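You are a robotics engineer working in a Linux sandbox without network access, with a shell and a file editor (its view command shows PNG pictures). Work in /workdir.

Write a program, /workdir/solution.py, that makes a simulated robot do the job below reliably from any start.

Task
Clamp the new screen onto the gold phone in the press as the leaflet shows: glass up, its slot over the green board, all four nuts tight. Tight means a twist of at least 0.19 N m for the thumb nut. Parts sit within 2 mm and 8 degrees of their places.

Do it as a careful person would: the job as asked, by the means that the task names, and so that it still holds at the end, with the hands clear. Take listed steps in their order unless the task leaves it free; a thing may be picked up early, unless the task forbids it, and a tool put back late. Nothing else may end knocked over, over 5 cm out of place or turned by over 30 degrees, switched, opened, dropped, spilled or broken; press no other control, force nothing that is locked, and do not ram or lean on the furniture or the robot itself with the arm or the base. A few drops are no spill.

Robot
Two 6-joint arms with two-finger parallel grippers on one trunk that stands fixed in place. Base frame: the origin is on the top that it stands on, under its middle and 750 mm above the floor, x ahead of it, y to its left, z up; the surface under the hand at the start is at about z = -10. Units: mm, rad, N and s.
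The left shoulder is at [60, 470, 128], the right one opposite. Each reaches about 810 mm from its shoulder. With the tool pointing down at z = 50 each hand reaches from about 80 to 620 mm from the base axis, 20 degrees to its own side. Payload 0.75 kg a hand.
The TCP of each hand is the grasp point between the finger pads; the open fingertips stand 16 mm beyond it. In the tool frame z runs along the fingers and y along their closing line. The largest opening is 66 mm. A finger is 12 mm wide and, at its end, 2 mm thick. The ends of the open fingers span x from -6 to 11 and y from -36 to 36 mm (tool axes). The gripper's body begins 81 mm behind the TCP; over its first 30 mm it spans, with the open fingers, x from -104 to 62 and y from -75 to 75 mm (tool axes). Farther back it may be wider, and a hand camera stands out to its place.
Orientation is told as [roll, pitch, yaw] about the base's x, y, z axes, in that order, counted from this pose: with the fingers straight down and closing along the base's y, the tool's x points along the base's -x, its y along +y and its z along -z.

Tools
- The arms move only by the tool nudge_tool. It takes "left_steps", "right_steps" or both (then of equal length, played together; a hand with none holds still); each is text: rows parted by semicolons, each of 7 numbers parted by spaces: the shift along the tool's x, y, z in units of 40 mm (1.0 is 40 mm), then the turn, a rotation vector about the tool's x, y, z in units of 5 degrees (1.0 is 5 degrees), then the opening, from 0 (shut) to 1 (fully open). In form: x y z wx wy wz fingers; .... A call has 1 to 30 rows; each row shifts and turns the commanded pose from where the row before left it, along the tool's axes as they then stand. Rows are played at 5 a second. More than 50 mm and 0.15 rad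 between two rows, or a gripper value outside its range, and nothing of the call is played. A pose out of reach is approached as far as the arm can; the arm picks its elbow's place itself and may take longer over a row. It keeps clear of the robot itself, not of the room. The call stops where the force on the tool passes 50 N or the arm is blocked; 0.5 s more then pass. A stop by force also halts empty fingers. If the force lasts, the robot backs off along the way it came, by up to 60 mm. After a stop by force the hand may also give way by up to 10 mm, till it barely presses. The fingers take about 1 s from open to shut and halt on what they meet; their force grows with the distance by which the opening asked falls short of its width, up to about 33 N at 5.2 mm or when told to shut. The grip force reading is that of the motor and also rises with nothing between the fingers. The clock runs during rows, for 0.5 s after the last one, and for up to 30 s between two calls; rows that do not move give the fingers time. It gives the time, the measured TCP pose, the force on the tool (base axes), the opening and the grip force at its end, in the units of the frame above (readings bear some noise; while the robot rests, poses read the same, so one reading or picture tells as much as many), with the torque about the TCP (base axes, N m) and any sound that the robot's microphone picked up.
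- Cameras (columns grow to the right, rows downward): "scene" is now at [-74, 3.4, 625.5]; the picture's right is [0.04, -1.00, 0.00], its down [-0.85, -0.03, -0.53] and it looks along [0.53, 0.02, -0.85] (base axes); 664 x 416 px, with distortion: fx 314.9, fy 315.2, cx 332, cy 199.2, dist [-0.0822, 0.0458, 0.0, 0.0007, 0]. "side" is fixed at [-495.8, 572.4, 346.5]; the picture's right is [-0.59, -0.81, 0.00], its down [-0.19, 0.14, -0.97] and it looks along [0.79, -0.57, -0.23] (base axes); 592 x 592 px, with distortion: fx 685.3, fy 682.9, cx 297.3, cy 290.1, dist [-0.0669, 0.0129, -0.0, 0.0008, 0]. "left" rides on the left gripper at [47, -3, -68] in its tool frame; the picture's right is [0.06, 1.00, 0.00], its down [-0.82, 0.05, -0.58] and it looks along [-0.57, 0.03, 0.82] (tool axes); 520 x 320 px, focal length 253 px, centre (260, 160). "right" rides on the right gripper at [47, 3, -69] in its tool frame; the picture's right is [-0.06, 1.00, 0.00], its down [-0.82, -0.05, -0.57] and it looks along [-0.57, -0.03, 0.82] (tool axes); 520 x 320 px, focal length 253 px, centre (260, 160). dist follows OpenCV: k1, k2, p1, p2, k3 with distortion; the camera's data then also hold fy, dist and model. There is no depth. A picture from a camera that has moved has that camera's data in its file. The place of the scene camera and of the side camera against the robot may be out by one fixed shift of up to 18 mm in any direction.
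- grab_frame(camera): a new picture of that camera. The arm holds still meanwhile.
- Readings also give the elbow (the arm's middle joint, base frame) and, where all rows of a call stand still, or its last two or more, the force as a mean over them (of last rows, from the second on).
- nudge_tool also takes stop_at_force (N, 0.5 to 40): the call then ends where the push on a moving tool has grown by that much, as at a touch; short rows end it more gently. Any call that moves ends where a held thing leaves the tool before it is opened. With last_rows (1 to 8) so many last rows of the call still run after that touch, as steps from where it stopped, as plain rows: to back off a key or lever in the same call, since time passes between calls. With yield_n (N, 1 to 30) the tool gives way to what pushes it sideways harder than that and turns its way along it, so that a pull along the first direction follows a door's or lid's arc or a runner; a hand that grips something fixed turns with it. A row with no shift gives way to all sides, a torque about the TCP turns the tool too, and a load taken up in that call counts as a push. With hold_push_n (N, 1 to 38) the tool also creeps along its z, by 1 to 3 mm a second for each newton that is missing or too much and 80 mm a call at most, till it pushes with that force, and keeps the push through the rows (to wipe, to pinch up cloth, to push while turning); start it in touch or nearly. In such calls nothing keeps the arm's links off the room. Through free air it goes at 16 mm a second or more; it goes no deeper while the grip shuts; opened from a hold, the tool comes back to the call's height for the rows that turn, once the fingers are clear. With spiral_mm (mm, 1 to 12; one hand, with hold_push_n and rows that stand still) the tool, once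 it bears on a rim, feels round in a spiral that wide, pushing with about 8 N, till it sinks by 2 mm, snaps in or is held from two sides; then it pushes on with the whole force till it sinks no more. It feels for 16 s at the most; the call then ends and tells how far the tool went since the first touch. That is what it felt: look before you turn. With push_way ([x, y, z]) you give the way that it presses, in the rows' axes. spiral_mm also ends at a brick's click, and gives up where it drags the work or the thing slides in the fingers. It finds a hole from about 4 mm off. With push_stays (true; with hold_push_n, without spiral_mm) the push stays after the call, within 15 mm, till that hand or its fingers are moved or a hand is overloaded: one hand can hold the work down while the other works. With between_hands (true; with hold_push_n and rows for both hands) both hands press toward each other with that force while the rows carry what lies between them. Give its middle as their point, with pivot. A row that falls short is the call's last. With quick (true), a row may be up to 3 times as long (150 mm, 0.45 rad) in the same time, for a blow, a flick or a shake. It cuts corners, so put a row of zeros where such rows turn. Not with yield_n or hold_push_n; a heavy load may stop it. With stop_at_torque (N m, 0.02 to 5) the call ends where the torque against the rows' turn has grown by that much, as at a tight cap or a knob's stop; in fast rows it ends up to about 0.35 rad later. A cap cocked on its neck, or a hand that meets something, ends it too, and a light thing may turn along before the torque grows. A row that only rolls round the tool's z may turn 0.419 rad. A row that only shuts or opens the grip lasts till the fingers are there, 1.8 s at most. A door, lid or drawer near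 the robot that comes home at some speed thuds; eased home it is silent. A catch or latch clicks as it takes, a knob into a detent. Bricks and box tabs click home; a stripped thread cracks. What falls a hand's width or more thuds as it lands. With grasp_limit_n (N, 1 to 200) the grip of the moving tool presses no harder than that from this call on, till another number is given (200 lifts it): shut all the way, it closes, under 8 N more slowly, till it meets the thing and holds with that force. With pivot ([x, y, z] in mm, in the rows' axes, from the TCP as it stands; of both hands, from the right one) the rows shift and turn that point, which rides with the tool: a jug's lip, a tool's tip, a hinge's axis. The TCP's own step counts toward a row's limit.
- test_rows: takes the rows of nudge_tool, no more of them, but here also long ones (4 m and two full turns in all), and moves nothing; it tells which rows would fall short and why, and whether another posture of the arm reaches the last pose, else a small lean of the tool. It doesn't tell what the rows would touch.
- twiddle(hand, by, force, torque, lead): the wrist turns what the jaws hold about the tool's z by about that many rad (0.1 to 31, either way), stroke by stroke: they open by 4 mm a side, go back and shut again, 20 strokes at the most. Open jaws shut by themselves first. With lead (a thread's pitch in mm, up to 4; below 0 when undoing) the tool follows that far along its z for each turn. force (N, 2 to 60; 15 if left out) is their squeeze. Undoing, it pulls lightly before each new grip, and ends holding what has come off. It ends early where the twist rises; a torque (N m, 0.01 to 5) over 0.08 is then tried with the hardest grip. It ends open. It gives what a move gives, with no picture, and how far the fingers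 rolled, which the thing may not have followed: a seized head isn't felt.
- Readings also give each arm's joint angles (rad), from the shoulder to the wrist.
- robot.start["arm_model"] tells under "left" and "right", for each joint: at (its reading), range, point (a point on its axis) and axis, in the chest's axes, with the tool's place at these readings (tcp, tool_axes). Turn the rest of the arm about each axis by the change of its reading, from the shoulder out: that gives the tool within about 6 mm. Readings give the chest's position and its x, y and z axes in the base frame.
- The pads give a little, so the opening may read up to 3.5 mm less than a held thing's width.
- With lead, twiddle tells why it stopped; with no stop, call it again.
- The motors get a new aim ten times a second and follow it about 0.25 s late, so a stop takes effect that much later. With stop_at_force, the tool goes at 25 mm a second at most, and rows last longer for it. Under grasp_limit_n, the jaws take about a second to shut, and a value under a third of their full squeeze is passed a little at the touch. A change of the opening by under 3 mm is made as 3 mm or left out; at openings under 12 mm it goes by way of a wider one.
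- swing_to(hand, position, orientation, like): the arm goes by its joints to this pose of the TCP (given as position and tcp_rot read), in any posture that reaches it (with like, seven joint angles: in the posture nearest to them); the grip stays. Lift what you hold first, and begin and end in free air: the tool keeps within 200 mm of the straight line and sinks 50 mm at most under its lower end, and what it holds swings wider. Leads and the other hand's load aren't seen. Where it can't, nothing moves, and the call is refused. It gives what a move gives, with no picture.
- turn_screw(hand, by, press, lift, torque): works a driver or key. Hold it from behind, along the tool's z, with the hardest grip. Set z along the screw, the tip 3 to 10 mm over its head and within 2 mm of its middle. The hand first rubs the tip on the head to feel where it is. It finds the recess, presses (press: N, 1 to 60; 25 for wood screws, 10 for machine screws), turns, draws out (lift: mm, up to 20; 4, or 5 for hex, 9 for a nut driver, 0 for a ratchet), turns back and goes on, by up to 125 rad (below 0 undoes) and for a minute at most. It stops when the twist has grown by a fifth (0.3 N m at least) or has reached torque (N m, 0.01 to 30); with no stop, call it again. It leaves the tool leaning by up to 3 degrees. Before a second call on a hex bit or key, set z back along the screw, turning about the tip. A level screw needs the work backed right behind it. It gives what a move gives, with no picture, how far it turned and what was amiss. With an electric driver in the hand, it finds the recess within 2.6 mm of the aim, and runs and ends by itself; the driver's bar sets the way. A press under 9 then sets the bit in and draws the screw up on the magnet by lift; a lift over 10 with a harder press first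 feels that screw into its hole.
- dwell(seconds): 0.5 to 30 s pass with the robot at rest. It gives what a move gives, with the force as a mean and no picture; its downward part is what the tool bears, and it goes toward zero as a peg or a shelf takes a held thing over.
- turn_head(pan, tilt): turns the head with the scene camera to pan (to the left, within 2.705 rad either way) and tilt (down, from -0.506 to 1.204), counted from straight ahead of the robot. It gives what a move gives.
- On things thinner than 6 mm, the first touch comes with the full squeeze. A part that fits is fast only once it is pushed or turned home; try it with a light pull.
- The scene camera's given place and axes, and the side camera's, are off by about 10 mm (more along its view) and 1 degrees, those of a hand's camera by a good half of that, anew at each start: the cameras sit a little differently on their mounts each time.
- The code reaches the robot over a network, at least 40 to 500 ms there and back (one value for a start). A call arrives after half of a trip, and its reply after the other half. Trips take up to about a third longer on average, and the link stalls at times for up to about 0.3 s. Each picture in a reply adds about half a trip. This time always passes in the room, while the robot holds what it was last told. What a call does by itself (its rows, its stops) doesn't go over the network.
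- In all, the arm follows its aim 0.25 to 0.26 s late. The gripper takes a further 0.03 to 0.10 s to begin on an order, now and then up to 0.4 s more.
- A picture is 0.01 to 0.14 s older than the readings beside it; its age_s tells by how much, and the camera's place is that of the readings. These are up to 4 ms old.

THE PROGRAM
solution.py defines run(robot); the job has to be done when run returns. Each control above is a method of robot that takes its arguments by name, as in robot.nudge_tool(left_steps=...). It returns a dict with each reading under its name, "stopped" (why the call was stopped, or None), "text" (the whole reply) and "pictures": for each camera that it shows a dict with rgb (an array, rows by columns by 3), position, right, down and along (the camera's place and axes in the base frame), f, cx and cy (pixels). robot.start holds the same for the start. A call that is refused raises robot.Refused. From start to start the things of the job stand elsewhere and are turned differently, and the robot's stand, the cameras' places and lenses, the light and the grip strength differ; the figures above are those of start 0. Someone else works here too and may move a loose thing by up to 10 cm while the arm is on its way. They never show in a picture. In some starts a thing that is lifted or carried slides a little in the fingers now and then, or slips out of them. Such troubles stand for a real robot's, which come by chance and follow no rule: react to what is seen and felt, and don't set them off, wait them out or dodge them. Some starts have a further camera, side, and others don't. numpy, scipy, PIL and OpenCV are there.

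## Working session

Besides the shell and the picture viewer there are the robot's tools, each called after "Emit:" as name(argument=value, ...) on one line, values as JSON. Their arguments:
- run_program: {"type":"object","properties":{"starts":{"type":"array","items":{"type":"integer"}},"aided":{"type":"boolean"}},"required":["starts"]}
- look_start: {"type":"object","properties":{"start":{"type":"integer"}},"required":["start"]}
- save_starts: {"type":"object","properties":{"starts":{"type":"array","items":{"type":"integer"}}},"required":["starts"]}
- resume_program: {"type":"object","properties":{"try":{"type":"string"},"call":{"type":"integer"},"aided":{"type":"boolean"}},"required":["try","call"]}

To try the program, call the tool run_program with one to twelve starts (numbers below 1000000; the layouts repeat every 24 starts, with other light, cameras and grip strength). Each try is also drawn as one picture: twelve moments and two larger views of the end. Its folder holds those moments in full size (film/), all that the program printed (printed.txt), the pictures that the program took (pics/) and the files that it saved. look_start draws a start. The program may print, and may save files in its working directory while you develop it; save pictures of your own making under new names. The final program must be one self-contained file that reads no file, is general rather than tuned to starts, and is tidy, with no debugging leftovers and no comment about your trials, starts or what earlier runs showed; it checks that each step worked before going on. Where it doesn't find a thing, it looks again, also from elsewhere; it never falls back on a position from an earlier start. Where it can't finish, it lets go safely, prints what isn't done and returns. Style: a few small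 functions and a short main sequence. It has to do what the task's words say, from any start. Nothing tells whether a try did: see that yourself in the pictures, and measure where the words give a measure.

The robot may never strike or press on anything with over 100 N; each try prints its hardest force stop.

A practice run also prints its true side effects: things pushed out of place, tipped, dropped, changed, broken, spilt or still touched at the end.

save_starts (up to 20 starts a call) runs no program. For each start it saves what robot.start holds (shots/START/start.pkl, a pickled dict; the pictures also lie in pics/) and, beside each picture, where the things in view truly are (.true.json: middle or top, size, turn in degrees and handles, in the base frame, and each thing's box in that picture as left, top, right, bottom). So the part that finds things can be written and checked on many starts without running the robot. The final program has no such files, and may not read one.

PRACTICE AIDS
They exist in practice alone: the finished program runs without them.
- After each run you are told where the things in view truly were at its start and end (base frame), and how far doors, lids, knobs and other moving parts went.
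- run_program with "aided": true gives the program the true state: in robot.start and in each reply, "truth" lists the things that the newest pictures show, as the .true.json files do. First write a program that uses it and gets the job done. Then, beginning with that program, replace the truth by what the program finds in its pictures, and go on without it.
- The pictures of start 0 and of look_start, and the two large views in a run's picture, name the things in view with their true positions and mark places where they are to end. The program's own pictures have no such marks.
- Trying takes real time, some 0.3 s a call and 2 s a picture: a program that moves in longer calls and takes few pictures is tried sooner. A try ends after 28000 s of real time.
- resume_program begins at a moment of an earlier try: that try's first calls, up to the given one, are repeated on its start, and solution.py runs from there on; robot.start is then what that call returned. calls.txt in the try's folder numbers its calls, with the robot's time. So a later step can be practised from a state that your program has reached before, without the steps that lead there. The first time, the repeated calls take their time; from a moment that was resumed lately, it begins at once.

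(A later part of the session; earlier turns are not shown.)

```bash
cd /workdir && cat src/d_world.py src/e_plan.py
```

```text
# ---------------------------------------------------------------- the bench

SEATS = {"peg": [level((x, y, DECK - 9)) for x, y in HOLES],
         **{part: [level((0, 0, DECK + height))] for part, height in STACK.items()},
         "bar": [level((x, 0, DECK + 28.6), pi / 2) for x in (31, -31)],
         "washer": [level((x, y, DECK + 38.8)) for x, y in STUDS],
         "nut": [level((x, y, DECK + 53)) for x, y in STUDS]}
COUNTS = {"phone": 1, "screen": 1, "pad": 1, "bar": 2, "tray": 1, "plate": 1, "nut": 4, "peg": 6, "washer": 4}
LEANS = [pose((0, 0, 7 * steep), np.multiply(turn, steep))
         for steep in (1, 2) for turn in ((0.2, 0, 0), (-0.2, 0, 0), (0, 0.12, 0), (0, -0.12, 0))]
LEAST = {"peg": 0.7, "toppled peg": 0.25}
SWEEP = {"right": [(390, -430, 0), (190, -570, -0.6), (230, -450, 0), (390, -250, 0), (230, -250, 0),
                   (30, -200, -0.4), (60, -200, 1.5), (110, -50, 0), (250, -50, 0), (390, -50, 0)],
         "left": [(390, 310, 0), (230, 310, 0), (70, 300, -0.3), (60, 250, -1.5), (110, 130, 0),
                  (250, 130, 0), (390, 130, 0)]}


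def aslant(frame):
    return norm(frame[:2, 2]) > 0.05


class Thing:
    """A thing's pose, and the doubt about it."""

    def __init__(self, kind, scale, frame):
        self.kind, self.scale, self.frame, self.quality, self.surveyed = kind, scale, frame, 1, False
        self.part, self.shape, self.body = kind.split()[-1], scaled(kind, scale), body(kind) * scale
        self.forget()

    def forget(self):
        if self.kind in SLABS and aslant(self.frame):
            self.doubt = spread(5, 5, 6, 0.1, 0.07, 0.06)
        else:
            self.frame = level(self.frame[:3, 3], 0 if self.kind in ROUNDS else bearing(self.frame[:, 0]))
            height, slant = {"peg": (4, 0.003), "toppled peg": (2.5, 0.08)}.get(self.kind, (1.5, 0.003))
            self.doubt = spread(4, 4, height, 0.003, slant, 0.06)

    def refit(self, view, slop):
        """Moves the pose to where a view shows the thing, if it does; gives the share of edges met."""
        doubt = self.doubt + spread(0.3, 0.3, 0.3, 0.002, 0.002, 0.003)
        frame, share, doubt = view.fit(self.shape, self.frame, doubt, slop)
        if share < 0.55:
            return 0
        self.frame, self.doubt = frame, doubt
        return share

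    def rate(self, view, slop):
        """Refits the thing, and tells how well the view bears it out."""
        return self.refit(view, slop) * contrast(view, self.shape, self.frame)

    def refind(self, view):
        """Looks for the thing at its place, and then around it; tells whether it is there."""
        for slop in (4, 10):
            if self.rate(view, slop) > 0.3:
                return True
            self.forget()
        return False

    def shown(self, view):
        return (view.read(view.free, view.pixels(self.points())) > 0.99).mean()

    def points(self):
        return apply(self.frame, self.body)

    def upright(self):
        """The pose of the part itself, which is the thing's own unless it has toppled."""
        return self.frame if self.kind == self.part else self.frame @ sized(TOPPLED, self.scale)

    def solid(self, margin=0):
        low, high = (self.body.min(0) - margin) * (1, 1, 0), self.body.max(0) + margin
        return solid(self.frame, low, high, high[0] if self.kind in ROUNDS else 0)

    def overlaps(self, other):
        """Whether two sightings claim the same place; a peg may well be on top of a washer."""
        if {self.part, other.part} == {"peg", "washer"}:
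            return False
        middle = np.array([(*self.frame[:2, 3], other.frame[2, 3])])
        return gaps(middle, [other.solid()])[0] < (10 if self.part == other.part == "peg" else 4)


def solid(frame, low, high, rounding=0.0):
    """An obstacle: a box between two corners in a frame, its upright edges rounded."""
    half = np.subtract(high, low) / 2 - (rounding, rounding, 0)
    return inv(frame @ pose(np.add(low, high) / 2)), half, rounding


def post(frame, x, y, radius, height):
    return solid(frame, (x - radius, y - radius, 0), (x + radius, y + radius, height), radius)


def gaps(points, solids):
    """How near a cloud of points comes to each of these obstacles."""
    frames, halves, roundings = (np.array(column) for column in zip(*solids))
    x, y, z = np.moveaxis(abs(frames[:, :3, :3] @ points.T + frames[:, :3, 3:]) - halves[..., None], 1, 0)
    return np.maximum(np.hypot(np.maximum(x, 0), np.maximum(y, 0)) - roundings[:, None], z).min(1)


class Bench:
    """The robot, and what it knows of the press and of the loose things around it."""

    def __init__(self, robot):
        self.robot, self.arms = robot, [Arm(robot, "right"), Arm(robot, "left")]
        for arm in self.arms:
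            park(arm, -5)
            measure_mount(arm)
        fit = calibrate(robot, self.arms)
        self.scale, self.table, self.press = fit.scale, fit.press[2, 3], Thing("press", fit.scale, fit.press)
        self.active = self.holder = self.load = None
        self.seen, self.fitted, self.cradle, self.doubted, self.tight = [], [], [], [], []
        self.setbacks = self.play = 0
        self.press.shape = self.assembly
        self.leaflet, self.corner = self.find_leaflet(), self.find_corner(self.arms[0])

    def find_leaflet(self):
        view = scene_view(self.robot)
        frame = view.fit(self.press.shape, self.press.frame,
                         spread(10, 10, 14, 0.015, 0.015, 0.015), 25, view.camera)[0]
        view.camera = self.press.frame @ inv(frame) @ view.camera
        for guess in likely_poses(view, "leaflet", self.scale, self.floor, 12, 3):
            leaflet = Thing("leaflet", self.scale, guess)
            if leaflet.refit(view, 12):
                return leaflet
        raise Trouble("the leaflet is not in view")

    def find_corner(self, arm):
        """The table's far right corner, where two walls meet."""
        arm.move(level((300, -380, self.table + 230), -0.5))
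        view, shape = arm.look(), scaled("corner", 1)
        x, y, yaws = block(range(560, 900, 12), range(-950, -450, 12), np.linspace(-0.3, 0.3, 25)).T
        guess = view.match(shape, np.array([0, 0, 2000]), np.c_[x, y, self.floor(x, y)], yaws, 12)[0][0]
        return view.fit(shape, guess, spread(10, 10, 0.1, 0.001, 0.001, 0.05), 15)[0]

    def assembly(self, eye):
        """The edges that an eye in the press's frame sees of it, and of the bars and washers on it."""
        rows = scaled("press", self.scale)(eye)
        for thing in (Thing(kind, self.scale, seat) for kind, seat in self.fitted):
            rows = rows[~hidden(rows[:, :3], thing.points(), eye)]
            if thing.kind in ("bar", "washer"):
                colour, count = (RED, 50) if thing.kind == "bar" else (YELLOW, 14)
                rows = np.vstack([rows, edges(silhouette(thing.points(), eye), colour, count)])
        return rows

    def see_press(self, view):
        """Takes the press's pose from a view, if it shows it near where it was."""
        return self.press.refit(view, 5)

    def follow_press(self, view):
        """Takes the press's pose from a view after a hand has worked on it."""
        self.press.forget()
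        self.press.refit(view, 12)

    def find_press(self):
        """Looks for the press from above, in case it has been moved; gives the view that shows it."""
        old = self.press.frame
        arm = min((arm for arm in self.arms if not (self.load and self.load.arm is arm)),
                  key=lambda arm: norm(arm.outward(old)))
        shifts = block(range(-130, 131, 5), range(-130, 131, 5), np.linspace(-0.8, 0.8, 27))
        places, yaws = old[:3, 3] + shifts * (1, 1, 0), bearing(old[:, 0]) + shifts[:, 2]
        self.use(arm)
        arm.opening = FULL_OPENING
        for swing in (0, 0.8, -0.8):
            arm.travel(arm.viewpoint(old[:3, 3], 200, 50, swing), self.table + CLEAR)
            view = arm.look()
            guesses = [old, *distinct(view.match(self.assembly, apply(inv(old), view.eye), places, yaws, 4), 4)]
            self.press.forget()
            frames = [view.fit(self.assembly, guess, self.press.doubt, 5)[0] for guess in guesses]
            self.press.frame = max(frames, key=lambda frame: contrast(view, self.assembly, frame))
            if self.see_press(view) > 0.6:
                return view
        self.press.frame = old
        raise Trouble("the press was not found again")

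    def miss(self, view, part, seat, play=0.3):
        """The way to a seat from the part that a view shows on it, about this much higher or lower."""
        thing = Thing(part, self.scale, self.press.frame @ seat)
        thing.doubt[2, 2] = play ** 2
        if not thing.refit(view, 5):
            return np.full(3, np.inf)
        return (self.press.frame @ seat - thing.frame)[:3, 3]

    def seated(self, view, part, seat):
        return norm(self.miss(view, part, seat, 0.3 if part == "peg" else 1.4)) < 4

    def present(self, view, part, seat):
        """Whether a seat has its peg or nut. Of one that was put there, the colour of its top is proof enough."""
        top = ring(0, 0, 34, 3.5) if part == "peg" else ring(0, 0, 13, 9)
        top = apply(self.press.frame @ seat, self.scale * top)
        taller = self.studs() + [thing.points() for thing in self.placed() if thing.kind in ("bar", "washer", "nut")]
        shown = view.read(view.without(taller * (part == "peg")).free, view.pixels(top)) > 0.99
        gold = view.read(view.log, view.pixels(top)) @ GOLD
        likely = shown.sum() < 8 or (np.median(gold[shown]) > 0.25) == (part == "peg")
        return self.seated(view, part, seat) or self.taken(part, seat) and likely and not self.missing("phone")

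    def take_stock(self, part):
        """Looks at the press anew, and counts its pegs or nuts unless a stray slab covers them."""
        view = self.find_press()
        slabs = (thing for kind in filter(self.missing, STACK) for thing in self.sightings(view, kind))
        if not any(thing.quality > 0.6 and thing.overlaps(self.press) for thing in slabs):
            seats = [seat for kind, seat in self.fitted if kind == part] + self.vacant(part)
            found = [(part, seat) for seat in seats if self.present(view, part, seat)]
            self.fitted = sorted(found + [entry for entry in self.fitted if entry[0] != part],
                                 key=lambda entry: entry[1][2, 3])
        self.update(view)

    def use(self, arm):
        """Clears the table's middle of the other arm."""
        if self.active not in (None, arm):
            park(self.active, self.table)
        self.active = arm

    def placed(self):
        return [Thing(kind, self.scale, self.press.frame @ seat) for kind, seat in self.fitted]

    def taken(self, part, seat):
        return any(kind == part and apart(seat, other) < 1 for kind, other in self.fitted)

    def vacant(self, part):
        seats = (sized(seat, self.scale) for seat in SEATS[part])
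        return [seat for seat in seats if not self.taken(part, seat)]

    def missing(self, part):
        return COUNTS[part] - sum(kind == part for kind, _ in self.fitted)

    def loose(self, wanted=None):
        """The best sightings that agree with each other and with the number of parts in the kit."""
        chosen = []
        for part in COUNTS:
            rivals = [thing for thing in self.seen if thing.part == part]
            room = len(chosen) + self.missing(part)
            for thing in sorted(rivals, key=lambda rival: -rival.quality):
                if len(chosen) < room and not any(map(thing.overlaps, chosen)):
                    chosen.append(thing)
        return [thing for thing in chosen if wanted in (None, thing.part)]

    def studs(self):
        """The studs' upper ends, which stand taller than the pegs."""
        return [apply(self.press.frame, self.scale * np.vstack([ring(x, y, z, 4) for z in (DECK + 27, STUD_TOP)]))
                for x, y in STUDS]

    def own_body(self):
        """The robot's mast and the feet of its arms."""
        table = level((0, 0, self.table))
        found = [post(table, 0, 0, 64, 15), post(table, 0, 0, 50, 105), post(table, 0, 0, 32, 600)]
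        for y in (-470, 470):
            found += [solid(np.eye(4), (-167, y - 110, -30), (167, y + 110, 0)),
                      post(np.eye(4), 60, y, 100, 18), post(np.eye(4), 60, y, 70, 160)]
        return found

    def fixtures(self):
        size = self.scale
        walls = [solid(self.corner, (-900, -300, 0), (0, 20, 700)), solid(self.corner, (-15, 0, 0), (300, 1500, 700))]
        leaflet = solid(self.leaflet.frame @ SLOPE, (0, -222 * size, -150), (330, 222 * size, 3))
        studs = [post(self.press.frame, x * size, y * size, 4.3, STUD_TOP * size) for x, y in STUDS]
        ribs = [solid(cradle.frame, size * np.array([x - 3, -20, 0]), size * np.array([x + 3, 20, 11]))
                for cradle in self.cradle for x in (-37, 37)]
        return [leaflet, self.press.solid(), *studs, *walls, *ribs, *self.own_body()]

    def room(self, points):
        return gaps(points, self.fixtures()).min()

    def solids(self, without=None):
        """All obstacles. A nut that only rests on its stud gets a wide berth."""
        placed = [thing.solid(6 * (thing.kind == "nut")) for thing in self.placed()
                  if thing.kind not in STACK or self.missing("peg")]
        return self.fixtures() + placed + [thing.solid() for thing in self.loose() if thing is not without]

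    def floor(self, x, y):
        """The height of the table, the screen's cradle, the press or its stack at these places."""
        heights = np.full(x.shape, self.table)
        for thing in [*self.cradle, self.press] + [thing for thing in self.placed() if thing.kind in STACK]:
            local = apply(inv(thing.frame), np.stack([x, y, heights], -1))
            heights[(abs(local) < thing.body.max(0))[..., :2].all(-1)] = thing.points()[:, 2].max()
        return heights

    def merit(self, view, thing):
        """How far to trust a sighting.

        The other slabs have the plate's outline, but less red in their faces. Much looks like a
        toppled peg from aside, or on other ground than wood.
        """
        quality = thing.rate(view, 5 if thing.kind in SLABS else 2)
        if thing.kind == "plate":
            face = view.read(view.log, view.pixels(apply(thing.frame, oblong(70, 25, 10))))
            quality *= np.percentile(face[:, 0], 70) > np.median(view.log[view.free > 0, 0]) - 0.3
        if thing.kind == "toppled peg":
            warmth = view.log @ (1, 0, -1, 0)
            around = view.read(warmth, view.pixels(apply(thing.frame, oblong(50, 28, 0, 14))))
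            on_wood = np.mean(around > np.percentile(warmth[view.free > 0], 75) - 0.3)
            quality -= 0.25 * (1 - on_wood) * (not thing.overlaps(self.press))
            quality -= 0.25 * apart(thing.frame, view.camera) / view.eye[2]
        return quality * (self.room(thing.points().mean(0)[None]) > 0)

    def sightings(self, view, kind):
        lift = SLABS["cradle"][2] * (kind == "screen" and not self.cradle)
        taken = [thing for thing in self.placed() if thing.kind in kind]
        guesses = likely_poses(view, kind, self.scale, lambda x, y: self.floor(x, y) + lift,
                               *((5, 3) if kind in SLABS else (2, 8)))
        if kind == "toppled peg":
            guesses += [guess @ level((1, 0, 0), pi) for guess in guesses]
        if kind in STACK and guesses and self.merit(view, Thing(kind, self.scale, guesses[0])) < 0.8:
            guesses += [guesses[0] @ lean for lean in LEANS]
        for guess in guesses:
            thing = Thing(kind, self.scale, guess)
            quality = self.merit(view, thing) - 0.1 * aslant(guess)
            if quality > (0.6 if aslant(guess) else LEAST.get(kind, 0.35)) and not any(map(thing.overlaps, taken)):
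                thing.quality = quality - 0.1 * sum(old.kind == kind and thing.overlaps(old) for old in self.doubted)
                yield thing

    def update(self, view):
        """Takes in what a view shows of the loose things, and drops those that are gone."""
        self.leaflet.forget()
        self.leaflet.refit(view, 15)
        view = view.without([self.leaflet.points(), *self.studs()])
        for kind in [part for part in COUNTS if self.missing(part)] + ["toppled peg"] * bool(self.missing("peg")):
            fresh = list(self.sightings(view, kind))
            for thing in [thing for thing in self.seen if thing.kind == kind]:
                again = max((new for new in fresh if apart(thing.frame, new.frame) < 12),
                            key=lambda new: new.quality, default=None)
                fresh = [new for new in fresh if apart(thing.frame, new.frame) >= 12]
                plain = thing.shown(view) > 0.9 and apart(thing.frame, view.camera) < 0.7 * view.eye[2]
                if again and again.quality > thing.quality - 0.1:
                    thing.frame, thing.doubt, thing.quality = again.frame, again.doubt, again.quality
                elif plain and not again and Thing(kind, self.scale, thing.frame).rate(view, 4) < 0.3:
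                    self.seen.remove(thing)
            self.seen += fresh

    def doubt(self, thing):
        """Drops a sighting that led nowhere; others at its place count for less from now on."""
        self.seen = [other for other in self.seen if other is not thing]
        self.doubted.append(thing)

    def take(self, thing):
        self.seen = [other for other in self.seen if not other.overlaps(thing)]

    def survey(self):
        """Looks over the whole table, from those stations that are clear of the walls."""
        self.seen = []
        for arm in self.arms:
            self.use(arm)
            arm.grip(FULL_OPENING)
            for x, y, yaw in SWEEP[arm.name]:
                station = arm.within_reach(level((x, y, self.table + 210), yaw) @ pose(turn=(0, 0.15, 0)))
                if self.room(apply(station, GRIPPER)) > 5:
                    arm.travel(station, self.table + CLEAR)
                    self.update(arm.look())
        for thing in self.loose():
            thing.surveyed = True
            if thing.kind == "screen" and not self.cradle:
                self.cradle = [Thing("cradle", self.scale, at_height(thing.frame, self.table))]

    def find(self, part):
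        """The loose parts of a kind. A poor sighting counts only if the whole table offers no better one."""
        if not self.loose(part) or any(thing.quality < 0.7 and not thing.surveyed for thing in self.loose(part)):
            self.survey()
        if not self.loose(part):
            raise Trouble("no loose %s is in view" % part)
        return self.loose(part)


# ---------------------------------------------------------------- choosing how to move a part

WIDTHS = {"peg": 11.6, "washer": 20, "nut": 26, **{kind: size[1] for kind, size in SLABS.items()}}
PITCHES = [0, -0.15, -0.3, 0.3, -0.45, 0.45, -0.6, 0.6, -0.72, 0.72]
OVER_PEGS, OVER_STUDS = 45, 82
MARGIN = 9
Move = namedtuple("Move", "cost arm thing style pick goals")


def hand_cloud(opening):
    fingers = [finger_corners(opening, side, up) for side in (1, -1) for up in range(0, 66, 8)]
    middles = [(corners[:2] + corners[:1:-1]) / 2 for corners in fingers]
    return np.vstack([GRIPPER, *fingers, *middles])


def opening_for(thing):
    return min(WIDTHS[thing.part] * thing.scale + 12, FULL_OPENING)


def variants(part, frame):
    """The poses in which a part looks as it does in this one."""
    count = 24 if part in ROUNDS else 1 if part == "screen" else 2
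    return [frame @ level((0, 0, 0), 2 * pi * index / count) for index in range(count)]


def grasps(bench, thing, pitch, shift):
    """The hand's poses at which it takes a thing with its fingers so pitched, and so far off the middle."""
    heights = {"peg": 17 * thing.scale, "toppled peg": 3 - 4 * abs(pitch), "screen": -1.5, "pad": 1,
               "plate": 2, "bar": 3.5, "washer": -1}
    middle = thing.frame @ pose((4 if thing.kind == "toppled peg" else shift, 0, 0))
    lowest = middle[2, 3] - abs(middle[2, 1]) * WIDTHS[thing.part] / 2
    height = max(heights.get(thing.kind, 0), bench.table - lowest - 0.5) + 6 * abs(np.sin(pitch))
    tilt = pose((0, 0, height), (0, pitch, 0)) @ pose((2.5 + 3 * np.tan(pitch) * (thing.kind != "peg"), 0, 0))
    return [frame @ tilt for frame in variants("peg" if thing.kind in ROUNDS else "slab", middle)]


def ranked(bench, arm, hands, opening, solids, height):
    """Yields the cost and pose of those hand poses that are clear and in reach, the easiest first."""
    cloud, costed = hand_cloud(opening), []
    for hand in hands:
        over = raised(hand, max(bench.table + height - hand[2, 3], 10))
        span = max(norm(arm.outward(hand)), norm(arm.outward(over)))
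        if span < SPAN:
            points = apply(hand, cloud)
            room = np.r_[gaps(points, solids), points[:len(GRIPPER), 2].min() - bench.table]
            roll = wrapped(bearing(np.cross(hand[:3, 1], (0, 0, 1))) - bearing(arm.outward(hand)))
            cost = 8 * np.exp(-room / 3).sum() + 0.25 * abs(roll) + max(0, span - 555) / 20
            cost += 3 * np.arccos(np.clip(hand[2, 2], -1, 1)) + 1.5 * (gaps(arm.sight_line(hand), solids).min() < 5)
            cost += 2 * np.random.random() * (bench.setbacks > 1)  # what keeps failing is tried another way
            costed += [(cost, hand, over)] * int(room.min() > 0.5)
    for margin, (cost, hand, over) in product((MARGIN, 0), sorted(costed, key=lambda entry: entry[0])):
        near = gaps(apply(hand, cloud), bench.own_body()).min() < 50
        if (margin or near) and arm.reaches(hand) and arm.reaches(over):
            if not near or arm.allowed(over, hand, margin):
                yield cost + 4 * (not margin), hand


def ways_to_put(bench, arm, thing, grip, goals):
    solids = bench.solids(without=thing)
    return ranked(bench, arm, [goal @ inv(grip) for goal in goals], opening_for(thing), solids, OVER_STUDS)


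def best_move(bench, things, goals):
    """The easiest way to take one of these things to one of these poses with a single grasp."""
    best = Move(np.inf, *[None] * 5)
    for shift, pitch, arm, thing in product((0, 18, -18, 35, -35), PITCHES, bench.arms, things):
        if 3 * abs(pitch) + abs(shift) / 5 < best.cost and (thing.kind in SLABS or not shift):
            hands, solids = grasps(bench, thing, pitch, shift), bench.solids(without=thing)
            picks = ranked(bench, arm, hands, opening_for(thing), solids, OVER_PEGS)
            for cost, pick in islice(picks, 1 if thing.kind in ROUNDS else 2):
                cost += abs(shift) / 5 + 0.3 * (arm is not bench.active) + 4 * (1 - thing.quality)
                grip = inv(pick) @ thing.upright()
                cost += 4 * max(0, -grip[0, 2]) * (thing.part == "peg")  # leaning to the camera, it hides its pin
                if cost < best.cost:
                    cost += next(ways_to_put(bench, arm, thing, grip, goals), [np.inf])[0]
                if cost < best.cost:
                    best = Move(cost, arm, thing, (pitch, shift), pick, goals)
    return best


def free_spots(bench, kind):
    """Yields a part at empty places of the table, those nearest to the press first."""
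    solids = bench.solids() + [cradle.solid() for cradle in bench.cradle]
    places = sorted(block(range(130, 480, 35), range(-350, 280, 35), bench.table),
                    key=lambda place: norm(place - bench.press.frame[:3, 3]))
    for place, yaw in product(places, [0] if kind in ROUNDS else np.arange(8) * pi / 4):
        spot = Thing(kind, bench.scale, level(place, yaw))
        if gaps(np.vstack([spot.points(), (spot.points() + place) / 2]), solids).min() > 28:
            yield spot


def next_move(bench, things, goals):
    """A move to the goal, or else to a place on the table from which the goal is easier to reach."""
    upright = [thing for thing in things if thing.kind == thing.part]
    if not upright:  # a toppled peg is first stood up
        goals = [goal for spot in islice(free_spots(bench, "peg"), 0, 24, 3) for goal in variants("peg", spot.frame)]
    things = upright or things
    best = best_move(bench, things, goals)
    for spot in islice(free_spots(bench, things[0].kind), 40 if best.cost > 12 else 0):
        onward = best_move(bench, [spot], goals).cost
        if onward < 12:
            move = best_move(bench, things, variants(spot.part, spot.upright()))
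            if move.cost + onward + 2 < best.cost:
                return move
    if best.arm is None:
        bench.doubt(things[-1])
        raise Trouble("no grasp takes a %s to its place" % things[0].part)
    return best
```

```bash
cd /workdir && cat src/f_act.py
```

```text
# ---------------------------------------------------------------- handling parts

CARRY = 110
DRIFT = 0.6  # a hand that is pushed down strays away from its shoulder
SQUEEZE = {"screen": 12, "pad": 10, "phone": 20}


def above(bench, arm, frame):
    """The nearest pose over this one at which the hand and its load clear the low things."""
    cloud = GRIPPER if bench.load is None else np.vstack([GRIPPER, bench.load.points()])
    lowest = min(frame[2, 3], apply(frame, cloud)[:, 2].min())
    return arm.within_reach(raised(frame, max(0, bench.table + CARRY - lowest)))


def carry(bench, arm, target):
    """Takes the hand to a place above a pose, over the low things and round the tall ones."""
    bench.use(arm)
    cloud = np.vstack([hand_cloud(arm.width)] + ([bench.load.points()] if bench.load else []))
    ends = [above(bench, arm, frame) for frame in (arm.hand, target)]
    round_about = [arm.within_reach(level((260, end[1, 3], end[2, 3]), bearing(end[:, 0]))) for end in ends]

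    def room(way):
        path, solids = [arm.posture(way[0])], bench.fixtures()
        with suppress(Trouble):
            for frame in way[1:]:
                path += arm.route(path[-1], frame, 35)
            return min(gaps(apply(arm.forward(joints + arm.offsets)[0], cloud), solids).min() for joints in path)
        return -np.inf

    arm.move(*max([ends, [ends[0], *round_about, ends[1]]], key=lambda way: min(room(way), 12) - len(way)))


def aim(arm, point, place, tolerance):
    """Brings a point of the hand's frame over a place.

    The arm never comes to rest twice at quite the same spot, so each further miss counts for less.
    """
    count = 1
    for _ in range(5):
        miss = (place - apply(arm.hand, point))[:2]
        if norm(miss) < tolerance * count:
            break
        if norm(miss) > 4:
            arm.move(pose((*miss, 0)) @ arm.hand)
        else:
            arm.trim(point, miss / count)
            count += 1


class Load:
    """A part in a hand."""

    def __init__(self, bench, arm, thing, grip):
        self.bench, self.arm, self.thing, self.part, self.grip = bench, arm, thing, thing.part, grip
        self.slide = spread(2, 0.3, {"pad": 0.1, "washer": 0.3}.get(self.part, 1), 0.005, 0.02, 0.005)
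        self.doubt = self.slide / (4 if self.part == "peg" else (1, 1, 1, 1, 9, 1) if self.part in STACK else 1)

    @property
    def frame(self):
        return self.arm.hand @ self.grip

    def points(self):
        return apply(self.grip, body(self.part) * self.thing.scale)

    def fit(self, view, doubt, slop, swivel=0.0):
        """Fits the part's outline near its last place; the rubber pad is narrower in the grip."""
        hand, kind = self.arm.hand, self.part
        guess = hand @ pose(turn=(0, swivel, 0)) @ self.grip
        return max((view.fit(scaled(kind, self.thing.scale * np.array([1, width, 1])), guess, doubt, slop, hand)
                    for width in ((0.97, 0.985, 0.955, 1) if kind == "pad" else (1,))), key=lambda fit: fit[1])

    def follow(self, view):
        """Follows the part where it has slid or swivelled in the fingers."""
        fits = [self.fit(view, self.doubt, 2 * self.doubt[0, 0] ** 0.5)]
        if fits[0][1] < 0.85:
            fits += [self.fit(view, self.slide, 4), self.fit(view, 9 * self.slide, 12)]
        if fits[0][1] < 0.5 and self.part == "peg":
            fits += [self.fit(view, spread(2, 0.3, 2, 0.005, 0.15, 0.005), 3, swivel)
                     for swivel in (0.3, -0.3, 0.6, -0.6, 0.9, -0.9)]
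        frame, share, doubt = max(fits, key=lambda fit: fit[1] + 0.15 * (fit is fits[0]))
        if share > (0.85 if self.part == "peg" and frame is not fits[0][0] else 0.6):
            self.grip, self.doubt = inv(self.arm.hand) @ frame, doubt + self.slide / 25

    def look(self):
        """Checks on the part, unless a stud hides it; gives the view past it."""
        view = self.arm.look()
        if not holds(self.arm, self.thing):
            raise Trouble("the %s is not in the hand" % self.part)
        if self.bench.room(self.arm.sight_line(self.arm.hand)) > 4:
            self.follow(view)
        return view.without([apply(self.arm.hand, self.points())])


def holds(arm, thing):
    return abs(arm.width + 1.5 - WIDTHS[thing.part] * thing.scale) < 4


def pick(bench, move):
    """Takes a thing up, if it still lies as the move has it; tells whether it did."""
    arm, thing, axis = move.arm, move.thing, move.thing.upright()[:3, 2]

    def target():
        return min(grasps(bench, thing, *move.style), key=lambda hand: norm((hand - move.pick)[:3, :3]))

    arm.opening = FULL_OPENING
    behind = above(bench, arm, move.pick @ pose((-35 * (thing.part in SLABS), 0, 0)))
    carry(bench, arm, behind if bench.room(apply(behind, hand_cloud(FULL_OPENING))) > 12 else move.pick)
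    bench.update(arm.look())
    shift, turn = norm(twist(inv(move.pick) @ target()).reshape(2, 3), axis=1)
    if thing not in bench.loose() or shift > 10 or turn > 0.3 or axis @ thing.upright()[:3, 2] < 0:
        return False
    arm.grip(opening_for(thing))
    top = thing.points()[:, 2].max() + 6
    arm.move(above(bench, arm, target()), at_height(target(), max(bench.table + OVER_PEGS, top + 25)))
    arm.move(at_height(target(), top))
    if not thing.refind(arm.look()):
        bench.doubt(thing)
        raise Trouble("the %s is not under the hand" % thing.part)
    aim(arm, PADS, apply(target(), PADS), 0.7 if thing.part in STACK else 1.5)
    flat = thing.kind == "screen" and thing.points()[:, 2].min() < bench.table + 4
    lower(arm, at_height(arm.hand, target()[2, 3] + (-0.5 if flat else 1.5)))
    if arm.hand[2, 3] > target()[2, 3] + 2 or not thing.refit(arm.look(), 3):
        raise Trouble("the fingers do not get round the %s" % thing.part)
    aim(arm, PADS, apply(target(), PADS), 1.5)
    grip = inv(target()) @ thing.upright()
    grip[[0, 2], 3] = (inv(arm.hand) @ thing.upright())[[0, 2], 3]
    arm.grip(0, grasp_limit_n=SQUEEZE.get(thing.part, 200))
    if arm.width > WIDTHS[thing.part] * thing.scale + 1:  # fingertips that bear on the table can stall
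        arm.ease()
        arm.grip(0)
    bench.take(thing)
    bench.load = Load(bench, arm, thing, grip)
    arm.move(raised(arm.hand, 25))
    bench.load.look()
    return True


def lower(arm, goal):
    """Lowers the hand to a pose with a gentle push; tells whether it got down that far."""
    for beyond in (2.5, 4.5, 6.5):
        if arm.hand[2, 3] > goal[2, 3]:
            arm.push(raised(goal, -beyond))
        if arm.support > 8 or arm.stopped:
            break
    return arm.hand[2, 3] <= goal[2, 3]


def centre(bench, seat):
    """Sets the slab in the hand down anew till it lies in the middle of the room that the pegs leave it."""
    arm, part = bench.load.arm, bench.load.part
    for tolerance in (0.9, 1, 1.1, 1.3, 1.5, 1.7):
        arm.grip(0, grasp_limit_n=3)
        view, rest = arm.look(), arm.hand
        bench.see_press(view.without([apply(rest, bench.load.points())]))
        miss = bench.miss(view, part, seat)
        if not tolerance < norm(miss[:2]) < 5:
            break
        arm.grip(0, grasp_limit_n=SQUEEZE.get(part, 200))
        arm.move(raised(rest, 5))
        aim(arm, PADS, apply(rest, PADS) + miss, 0.4)
        lower(arm, at_height(arm.hand, rest[2, 3] + 1.5))


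def release(bench):
    """Lets a part settle in a slack grip before the fingers open."""
    load, bench.load = bench.load, None
    load.arm.grip(0, grasp_limit_n=3)
    load.arm.grip(opening_for(load.thing))
    load.arm.move(raised(load.arm.hand, max(bench.table + OVER_STUDS + 4 - load.arm.hand[2, 3], 35)))
    load.arm.grip(FULL_OPENING)


def confirm(bench, part, seat):
    """Makes sure that a part lies on its seat, with further looks from above if need be."""
    arm, place = bench.active, apply(bench.press.frame, seat[:3, 3])
    bench.fitted.append((part, seat))
    for swing in (None, 0, 0.9, -0.9):
        if swing is not None:
            arm.travel(arm.viewpoint(place, 125, 40, swing), bench.table + CARRY + 5)
        view = arm.look()
        bench.see_press(view)
        if bench.seated(view, part, seat):
            return
    bench.fitted.pop()
    raise Trouble("the %s does not lie on its seat" % part)


def approach(bench, target, height):
    """Brings the load to this height over its seat; tells whether the press was seen on the way."""
    load, arm = bench.load, bench.load.arm
    carry(bench, arm, target())
    bench.press.forget()
    seen = bench.see_press(load.look())
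    if seen or load.part != "peg":
        arm.move(raised(target(), max(height + 14, bench.table + OVER_STUDS - 5 - target()[2, 3])))
        arm.move(raised(target(), height))
        seen = bench.see_press(load.look()) or seen
    return seen


def fit_in(bench, seats):
    """Puts the part in the hand onto one of these seats, which are given in the press's frame."""
    load, arm, part = bench.load, bench.load.arm, bench.load.part
    planned = next(ways_to_put(bench, arm, load.thing, load.grip, bench.press.frame @ seats), None)
    if planned is None:
        raise Trouble("the %s lies too far off in the hand" % part)
    seat = min(seats, key=lambda seat: norm(bench.press.frame @ seat @ inv(load.grip) - planned[1]))

    def target():
        return bench.press.frame @ seat @ inv(load.grip)

    depth = (DECK if part == "peg" else DECK + 27 if part in STACK else STUD_TOP) * bench.scale - seat[2, 3]
    if not approach(bench, target, depth + 4):
        bench.find_press()
        if not approach(bench, target, depth + 4) and part == "peg":
            raise Trouble("the press is not where it was")
    for search in (0, 0, 1.2, -1.2, 2.2, -2.2):
        short = apply(level((0, 0, 0), bearing(arm.outward(target()))), (-DRIFT, 0, 0))
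        place = (bench.press.frame @ seat)[:3, 3] + short + search * arm.hand[:3, 0]
        aim(arm, load.grip[:3, 3], place, 0.35 if part == "peg" else 0.5)
        last = -0.7 if part in ROUNDS else 2 + max(0, load.grip[2, 3])  # fingertips under a slab land on the stack
        aimed = arm.hand
        for height in np.linspace(depth - 1.2, last, int(depth // 15) + 2):
            if not lower(arm, at_height(arm.hand if part == "peg" else aimed, target()[2, 3] + height)):
                break
        if part in ("peg", "nut"):
            load.look()
        off = inv(bench.press.frame @ seat) @ load.frame
        if off[2, 2] < 0.97:
            raise Trouble("the %s has turned in the fingers" % part)
        if off[2, 3] < (2 + abs(search) / 3 if part == "nut" else max(3.5, depth - 9)) and norm(off[:2, 3]) < 4:
            if part in ("pad", "plate"):
                centre(bench, seat)
            release(bench)
            return confirm(bench, part, seat)
        arm.move(raised(arm.hand, 12))
        arm.move(raised(target(), depth + 4))
        bench.see_press(load.look())
    raise Trouble("the %s does not go in" % part)


def set_down(bench, goals):
    """Puts the part in the hand on the table at one of these poses, if it can."""
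    load, arm = bench.load, bench.load.arm
    for _, planned in ways_to_put(bench, arm, load.thing, load.grip, goals):
        goal = planned @ load.grip
        carry(bench, arm, planned)
        arm.move(raised(planned, 30))
        load.follow(arm.look())
        arm.move(raised(goal @ inv(load.grip), 10))
        lower(arm, at_height(arm.hand, (goal @ inv(load.grip))[2, 3] + 1.5))
        release(bench)
        bench.update(arm.look())
        return True
    return False
```

```bash
cd /workdir && cat src/g_nuts.py src/h_job.py src/b_find.py src/c_calib.py
```

```text
# ---------------------------------------------------------------- turning the nuts

ROLL = 2.69
AXIS = np.array([-0.7, 0, 0])
THREAD = 0.2  # a nut's way down for each rad
SNUG_HEIGHT, TIGHT_HEIGHT = DECK + 47, DECK + 44.5
TIGHT = {1: 0.5, 2: 0.44, 4: 0.37, 14: 0.26}  # the mean of so many rough readings, in N m, that shows a nut to be tight
HOLDS = np.vstack([block((-78, 78), (-46, -24, 24, 46), DECK + 10), block(0, (-50, 50), DECK + 10)])


def sweep(frame):
    """The space that a hand needs to turn a nut with this pose."""
    tiers = [(50, 0, 50), (88, 50, 85), (128, 85, 165), (80, 165, 300)]
    return [solid(frame, (-reach, -reach, low), (reach, reach, high), reach) for reach, low, high in tiers]


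def hold_down(bench, arm, seats):
    """Keeps the light press from turning, by a push on its deck well away from the next nuts, if there is room."""
    nuts, lever = bench.press.frame @ seats, 90 * bench.scale
    if (bench.holder is arm and apart(arm.hand, nuts[0]) > lever
            and gaps(apply(arm.hand, hand_cloud(0)), sweep(nuts[0])).min() > -8):
        return True
    let_up(bench)
    choices = product(apply(bench.press.frame, HOLDS * bench.scale), (0.4, 0.65, 0.85, 1),
                      ring(0, 0, 0, 1, 12), np.arange(8) * pi / 4)
    hands = [pose(place, tilt * axis) @ level((0, 0, 0), yaw) for place, tilt, axis, yaw in choices]
    hands = [hand for hand in hands if apply(hand, GRIPPER)[:, 2].min() > bench.table + 20]
    far = [hand for hand in hands if apart(hand, nuts[0]) > lever]
    solids = bench.solids() + [thing.solid() for thing in bench.placed() if thing.kind in STACK]
    hand = next((hand for group, count, worst in ((far, 2, 7), (far, 1, 10), (hands, 1, np.inf))
                 for cost, hand in ranked(bench, arm, group, 0, sum(map(sweep, nuts[:count]), solids), CARRY)
                 if cost < worst and arm.allowed(above(bench, arm, hand), raised(hand, -10), MARGIN)), None)
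    if hand is None:
        return False
    arm.opening = 0
    carry(bench, arm, hand)
    arm.move(raised(hand, 25))
    bench.holder, bench.active = arm, None
    arm.push(raised(hand, -10))
    arm.bear(20, push_stays=True)
    if arm.support < 7 or norm(arm.tipping) > 0.7 or abs(arm.hand[2, 3] - bench.table - DECK) > 7:
        raise Trouble("the hand does not bear on the press")
    return True


def let_up(bench):
    arm, bench.holder = bench.holder, None
    if arm:
        bench.use(arm)
        arm.bear(2)
        arm.move(raised(arm.hand, 70))


class Spanner:
    """An open hand that is lowered round the nut on a seat, with the wrist's axis along its stud."""

    def __init__(self, bench, arm, seat):
        self.arm, self.seat, self.play, self.height = arm, seat, 0, bench.table + TIGHT_HEIGHT * bench.scale
        self.nut = nut = Thing("nut", bench.scale, bench.press.frame @ seat)
        target = level(nut.frame[:3, 3], bearing(arm.outward(nut.frame)))
        blocked = [roll for roll in np.linspace(-ROLL, ROLL, 55)
                   if gaps(apply(target @ level((0, 0, 0), roll), GRIPPER), bench.own_body()).min() < 18]
        self.first = min([ROLL] + [roll for roll in blocked if roll > 0.5])
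        self.last = max([-ROLL] + [roll for roll in blocked if roll < -0.5])
        arm.opening = opening_for(nut)
        carry(bench, arm, target)
        arm.move(raised(target, 22))
        view = arm.look()
        bench.follow_press(view)
        nut.frame = bench.press.frame @ seat
        self.see_nut(view)
        aim(arm, AXIS, nut.frame[:3, 3], 1.5)
        self.settle(AXIS)

    def see_nut(self, view):
        self.nut.forget()
        if not self.nut.refit(view, 6):
            raise Trouble("a nut is not where it was")

    def settle(self, point):
        """Brings this point of the hand's frame back to the nut, if the hand has sunk, strayed or tilted."""
        arm = self.arm
        target = level((*self.nut.frame[:2, 3], self.height), bearing(arm.hand[:, 0])) @ pose(-point)
        if apart(arm.hand, target) > 3.5 or abs(arm.hand[2, 3] - self.height) > 2.5 or norm(arm.hand[:2, 2]) > 0.03:
            arm.move(target)
            arm.ease()

    def regrip(self, point, force):
        """Takes the nut at this point of the hand's frame, the wrist wound back; gives the wrist's friction."""
        arm = self.arm
        arm.grip(opening_for(self.nut) + 2)
        arm.turn(arm.roll - self.first)
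        backward = arm.torque
        arm.turn(0.1)
        friction = (arm.torque - backward) / 2
        self.see_nut(arm.look())
        self.settle(point)
        aim(arm, point, self.nut.frame[:3, 3], 0.8)
        arm.grip(0, grasp_limit_n=force)
        return friction

    def angle_to(self, height):
        return (self.seat[2, 3] / self.nut.scale - height) / THREAD

    def follow(self, angle):
        """Lowers the seat along with a nut that has been turned by this angle."""
        if self.arm.stopped or not holds(self.arm, self.nut):
            raise Trouble("the fingers lost a nut")
        self.seat[2, 3] -= angle * THREAD * self.nut.scale

    def run_down(self):
        """Spins the nut down to its washer with a light grip."""
        while self.angle_to(SNUG_HEIGHT) > 0.1:
            friction, left = self.regrip(AXIS, 8), self.angle_to(SNUG_HEIGHT)
            angle = min(self.first - self.last - 0.1, left)
            self.arm.turn(angle)
            self.follow(angle if self.arm.torque - friction < 0.15 else left)

    def stroke(self, angle):
        """Turns the nut by this angle with one hard grip, in short steps; yields the twist after each."""
        arm, friction, step = self.arm, self.regrip(PADS, 200), 0.2
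        held, start = apply(arm.hand, PADS), arm.roll
        while arm.roll > max(start - angle, self.last + 0.3) and norm(apply(arm.hand, PADS) - held) < 3:
            arm.swivel(PADS, step)
            self.follow(step)
            torque = arm.torque - friction
            self.play += step * (torque < 0.2 and start - arm.roll > 0.3)
            step = np.clip(0.5 - 1.5 * torque, 0.14, 0.43)
            yield torque

    def tighten(self, height):
        """Turns the nut till it is tight or down at this height; tells whether it is tight.

        Pads that grip poorly roll off a tight nut early in each stroke, before the twist gets high.
        """
        twists, peaks = [0] * max(TIGHT), []
        if self.angle_to(TIGHT_HEIGHT) < -25:
            raise Trouble("a nut does not get tight")
        while self.angle_to(height) > 0.5 or peaks:
            count = len(twists)
            for torque in self.stroke(max(self.angle_to(height), 1.5)):
                twists.append(torque)
                if any(np.mean(twists[-number:]) > enough for number, enough in TIGHT.items()):
                    return True
            rolled_off = self.arm.roll > max(self.first - 1.25, self.last + 0.3)
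            peaks = peaks + [max(twists[count:])] if rolled_off and len(peaks) < 6 else []
            if len(peaks) > 2 and np.mean(peaks[-3:]) > 0.29:
                return True
        return False


def turn_next_nut(bench):
    """Turns one of the highest nuts with one hand while the other holds the press.

    The nuts go down in turn, each a little ahead of the rest, since a slanting plate squeezes the
    screen out. One nut's pull can slacken another, so all are tried again till none has any play.
    """
    def arms(seat):
        return sorted(bench.arms, key=lambda arm: norm(arm.outward(bench.press.frame @ seat)))

    seats = [seat for part, seat in bench.fitted if part == "nut" and all(seat is not done for done in bench.tight)]
    *_, second, top = sorted([seat[2, 3] / bench.scale for seat in seats] * (1 + (len(seats) == 1)))
    seat, *later = sorted(seats, key=lambda seat: (seat[2, 3] / bench.scale < top - 0.25,
                                                   arms(seat)[0] is not bench.active,
                                                   apart(bench.press.frame @ seat, bench.active.hand)))
    for arm, other in (arms(seat), arms(seat)[::-1]):
        if hold_down(bench, other, [seat] + [each for each in later if arms(each)[0] is arm]):
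            break
    else:
        raise Trouble("there is no room to hold the press")
    spanner = Spanner(bench, arm, seat)
    if top > SNUG_HEIGHT + 0.3:
        spanner.run_down()
    elif spanner.tighten(second - 0.5):
        bench.tight.append(seat)
    bench.play += spanner.play
    if len(bench.tight) == COUNTS["nut"] and bench.play > 0.5:
        bench.tight, bench.play = [seat], 0
    arm.grip(opening_for(spanner.nut))
    arm.move(above(bench, arm, level(arm.hand[:3, 3], bearing((bench.press.frame - arm.hand)[:, 3]))))
    bench.follow_press(arm.look())


# ---------------------------------------------------------------- the job

def free_seats(bench, part):
    """The poses on the press that are open to a part; the screen's slot goes over the phone's board."""
    if part == "screen":
        return np.array([raised(dict(bench.fitted)["phone"], 8 * bench.scale)])
    return np.array([variant for seat in bench.vacant(part) for variant in variants(part, seat)])


def install(bench):
    """Takes the next part to the press, by way of a free place on the table if no single grasp will do."""
    if not bench.missing("peg") and bench.missing("bar") == COUNTS["bar"]:
        bench.take_stock("peg")  # the pegs sit loosely, and any touch may have thrown one out
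    part = next(filter(bench.missing, SEATS))
    seats = free_seats(bench, part)
    for _ in range(5):
        goals = bench.press.frame @ seats
        move = next_move(bench, bench.find(part), goals)
        if not pick(bench, move):
            continue
        if move.goals is goals:
            return fit_in(bench, seats)
        if not set_down(bench, move.goals):
            break
    raise Trouble("the %s cannot be brought to the press" % part)


def let_go(bench):
    """Lays down what a hand holds, and takes both hands clear of the work."""
    if bench.load and bench.load.arm.width > 3:
        kind = "toppled peg" if bench.load.part == "peg" and bench.load.grip[2, 2] < 0.8 else bench.load.part
        any(set_down(bench, variants(spot.part, spot.upright())) for spot in free_spots(bench, kind))
    bench.load = None
    if bench.active:
        bench.active.grip(bench.active.width + 12)
        bench.active.move(above(bench, bench.active, bench.active.hand))
    let_up(bench)


def advance(bench):
    """Does the next step; after a mishap it looks over the press anew and tries again."""
    for bench.setbacks in range(8):
        try:
            if bench.setbacks:
                let_go(bench)
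                bench.take_stock("peg" if bench.missing("bar") == COUNTS["bar"] else "nut")
            return install(bench) if any(map(bench.missing, SEATS)) else turn_next_nut(bench)
        except (Trouble, bench.robot.Refused) as trouble:
            print("Setback: %s." % trouble)
    raise Trouble("a step failed again and again")


def clamp(bench):
    for _ in range(90):
        advance(bench)
        if len(bench.tight) == COUNTS["nut"]:
            let_go(bench)
            return bench.take_stock("peg")
    raise Trouble("the work keeps coming undone")


def report(bench):
    left = ["a %s is not in its place" % part for part in filter(bench.missing, SEATS)]
    left += ["the nuts are not all tight"] * (len(bench.tight) < COUNTS["nut"])
    print("Not done: %s." % "; ".join(left) if left else "The screen is clamped and all four nuts are tight.")


def run(robot):
    try:
        bench = Bench(robot)
    except (Trouble, robot.Refused) as trouble:
        return print("Nothing is done, since %s." % trouble)
    try:
        clamp(bench)
    except (Trouble, robot.Refused) as trouble:
        print("Stopping, since %s." % trouble)
    with suppress(Trouble, robot.Refused):
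        let_go(bench)
        bench.use(None)
    report(bench)


# ---------------------------------------------------------------- finding things

def scaled(kind, scale):
    return lambda eye: outline(kind, eye / scale) * np.r_[np.ones(3) * scale, np.ones(7)]


def seeds(view, kind, floor, step):
    """Places whose colour in the view suits this kind of thing; floor gives their heights."""
    x, y = np.mgrid[-60:660:step, -680:480:step]
    places = np.stack(np.broadcast_arrays(x, y, floor(x, y)), -1)
    spots = view.pixels(places + (0, 0, 20 if kind == "peg" else 8))
    seen = (view.read(view.free, spots) > 0.99) & (norm(places - view.eye, axis=-1) < 1.6 * view.eye[2])
    if not seen.any():
        return places[seen]
    red, green, blue, shine = np.moveaxis(view.read(view.log, spots), -1, 0)
    warmth, wood = red - blue, np.median((red - blue)[seen])
    suits = {"peg": warmth > wood + 0.35, "washer": warmth > wood + 0.1, "pad": warmth < -0.35,
             "toppled peg": (warmth > wood - 0.1) & (shine > 4.95), "bar": red - green > 0.55, "leaflet": x > 350,
             "tray": (warmth > 0.2) & (red > np.median(red[seen]))}.get(kind, abs(warmth) < 0.3)
    size = {"press": 80, "bar": 10, "peg": 6, "toppled peg": 8, "washer": 18, "nut": 20}.get(kind, 40)
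    share = cv2.blur(np.float32(suits & seen), (size // step, size // step))
    return places[share > (0.35 if size < 30 else 0.6)]


def likely_poses(view, kind, scale, floor, step, count):
    """Level poses at which the view may show a kind of thing, best first."""
    places = seeds(view, kind, floor, step)
    if kind in ROUNDS:
        eye, yaws = np.array([200, 0, 330]), bearing((view.eye - places).T)
    else:
        turns = {"leaflet": np.arange(-0.6, 0.6, 0.04), "toppled peg": np.arange(0, 2 * pi, 0.2)}.get(
            kind, np.arange(0, 2 * pi if kind in ("phone", "screen") else pi, step / 60))
        eye, yaws = np.array([0, 0, 2000]), np.tile(turns, len(places))
        places = np.repeat(places, len(turns), axis=0)
    return distinct(view.match(scaled(kind, scale), eye, places, yaws, 0.8 * step), count)


def distinct(matches, count):
    """The poses of the best matches that lie apart from each other."""
    found = []
    for frame, score in matches:
        if score > 0.25 and len(found) < count and all(apart(frame, other) > 12 for other in found):
            found.append(frame)
    return found


def contrast(view, shape, frame):
    view = copy(view)
    view.camera = inv(frame) @ view.camera
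    return view.match(shape, view.eye, np.zeros((1, 3)), np.zeros(1), 2)[0][1]


def sight_press(view, table):
    """The press in a view whose camera's pose and the kit's scale are only roughly known."""
    fits = []
    for scale in (0.8, 0.88, 0.96, 1.05, 1.15):
        shape = scaled("press", scale)
        for guess in likely_poses(view, "press", scale, lambda x, y: table, 10, 2):
            frame, share, _ = view.fit(shape, guess, spread(15, 15, 20, 0.06, 0.06, 0.1), 12)
            if share > 0.6 and contrast(view, shape, frame) > 0.25:
                fits.append((share, frame, scale))
    if not fits:
        raise Trouble("the press is not in view")
    return max(fits, key=lambda fit: fit[0])[1:]


# ---------------------------------------------------------------- calibration

PRESS_VIEWS = [(185, 80, 0), (135, 90, 0), (125, 50, 1.2), (140, 130, 0.9), (230, 170, 0),
               (140, 130, -0.9), (125, 50, -1.2), (125, 25, 0)]
CLEAR = 135


def park(arm, table):
    arm.travel(level((300, 400 * arm.side, table + 190)), table + CLEAR)


def measure_mount(arm):
    """Finds where the camera sits from the fingers' outline in its pictures."""
    shifts = np.mgrid[-18:19:1.5, -18:19:1.5, -24:25:3].reshape(3, -1).T
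    fits = []
    for opening in (30, 48, FULL_OPENING):
        arm.grip(opening)
        view = View(arm.snap(), arm.mount)
        fingers = lambda eye: finger_edges(arm.width)
        guess = view.match(fingers, view.eye, shifts, np.zeros(len(shifts)), 1)[0][0]
        frame, share, _ = view.fit(fingers, guess, spread(3, 3, 3, 0.004, 0.004, 0.004), 1.5, arm.mount)
        if share > 0.7:
            fits.append(twist(inv(frame)))
    if not fits:
        raise Trouble("the %s camera does not show the fingers clearly" % arm.name)
    shift = np.median(fits, axis=0)
    arm.mount = pose(shift[:3], shift[3:]) @ arm.mount


class Calibration:
    """Fits the joints' zeros, the cameras' mounts, the press's pose and the kit's scale to sightings."""

    def __init__(self, arms, press):
        self.arms, self.mounts, self.sightings = arms, [arm.mount for arm in arms], []
        self.prior = np.r_[np.zeros(24), press[:3, 3], bearing(press[:, 0]), 1]
        self.leeway = np.r_[np.tile([0.04] * 6 + [0.5] * 3 + [0.004] * 3, 2), 20, 20, 6, 0.05, 0.06]
        self.state = self.prior
        self.take(self.state)

    def take(self, state):
        for arm, mount, values in zip(self.arms, self.mounts, state[:24].reshape(2, 12)):
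            arm.offsets, arm.mount = values[:6], mount @ pose(values[6:9], values[9:])
        self.press, self.scale = level(state[24:27], state[27]), state[28]

    def errors(self, state):
        """Where each sighting puts the press, as a twist from where it is taken to be."""
        self.take(state)
        return np.array([twist(inv(self.press) @ arm.forward(joints + arm.offsets)[0] @ arm.mount
                               @ sized(seen, self.scale)) for arm, joints, seen in self.sightings])

    def add(self, arm, view):
        scale, doubt = self.scale, spread(10, 10, 10, 0.04, 0.04, 0.04)
        frame, share, _ = view.fit(scaled("press", scale), self.press, doubt, 9)
        if share < 0.7:
            frame, scale = sight_press(view, self.press[2, 3])
        if frame[:3, 0] @ self.press[:3, 0] < 0:
            frame = frame @ level((0, 0, 0), pi)
        seen = inv(view.camera) @ view.fit(scaled("press", scale), frame, 4 * doubt, 2)[0]
        self.sightings.append((arm, arm.joints, sized(seen, 1 / scale)))
        self.state = least_squares(self.misfit, self.state, x_scale=self.leeway, max_nfev=8).x
        self.take(self.state)

    def circle(self, arm):
        """Looks at the press from all the sides that an arm reaches; gives the number of sightings."""
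        for height, back, swing in PRESS_VIEWS:
            target = arm.viewpoint(self.press[:3, 3], height, back, swing)
            if arm.reaches(target):
                arm.move(target)
                with suppress(Trouble):
                    self.add(arm, arm.look())
        park(arm, self.press[2, 3])
        return sum(sighting[0] is arm for sighting in self.sightings)

    def misfit(self, state):
        errors = self.errors(state) / (0.3, 0.3, 0.5, 0.003, 0.003, 0.002)
        return np.r_[errors.ravel(), (state - self.prior) / self.leeway]


def scene_view(robot, pan=0.0, tilt=1.0):
    robot.turn_head(pan=pan, tilt=tilt)
    picture = robot.grab_frame(camera="scene")["pictures"]["scene"]
    return View(picture, camera_of(picture))


def calibrate(robot, arms):
    """Sights the press with both hands' cameras, again if the sightings do not agree."""
    for pan in (0, -0.3, 0.3):
        with suppress(Trouble):
            view = scene_view(robot, pan)
            frame = sight_press(view, -5)[0]
            way = frame[:3, 3] - view.eye
            fit = Calibration(arms, level(view.eye + way * (-5 - view.eye[2]) / way[2], bearing(frame[:, 0])))
            if min(fit.circle(arm) for arm in arms) >= 4 and abs(fit.errors(fit.state)[:, :3]).max() < 2:
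                return fit
            fit.take(fit.prior)
    raise Trouble("the press was not found")
```

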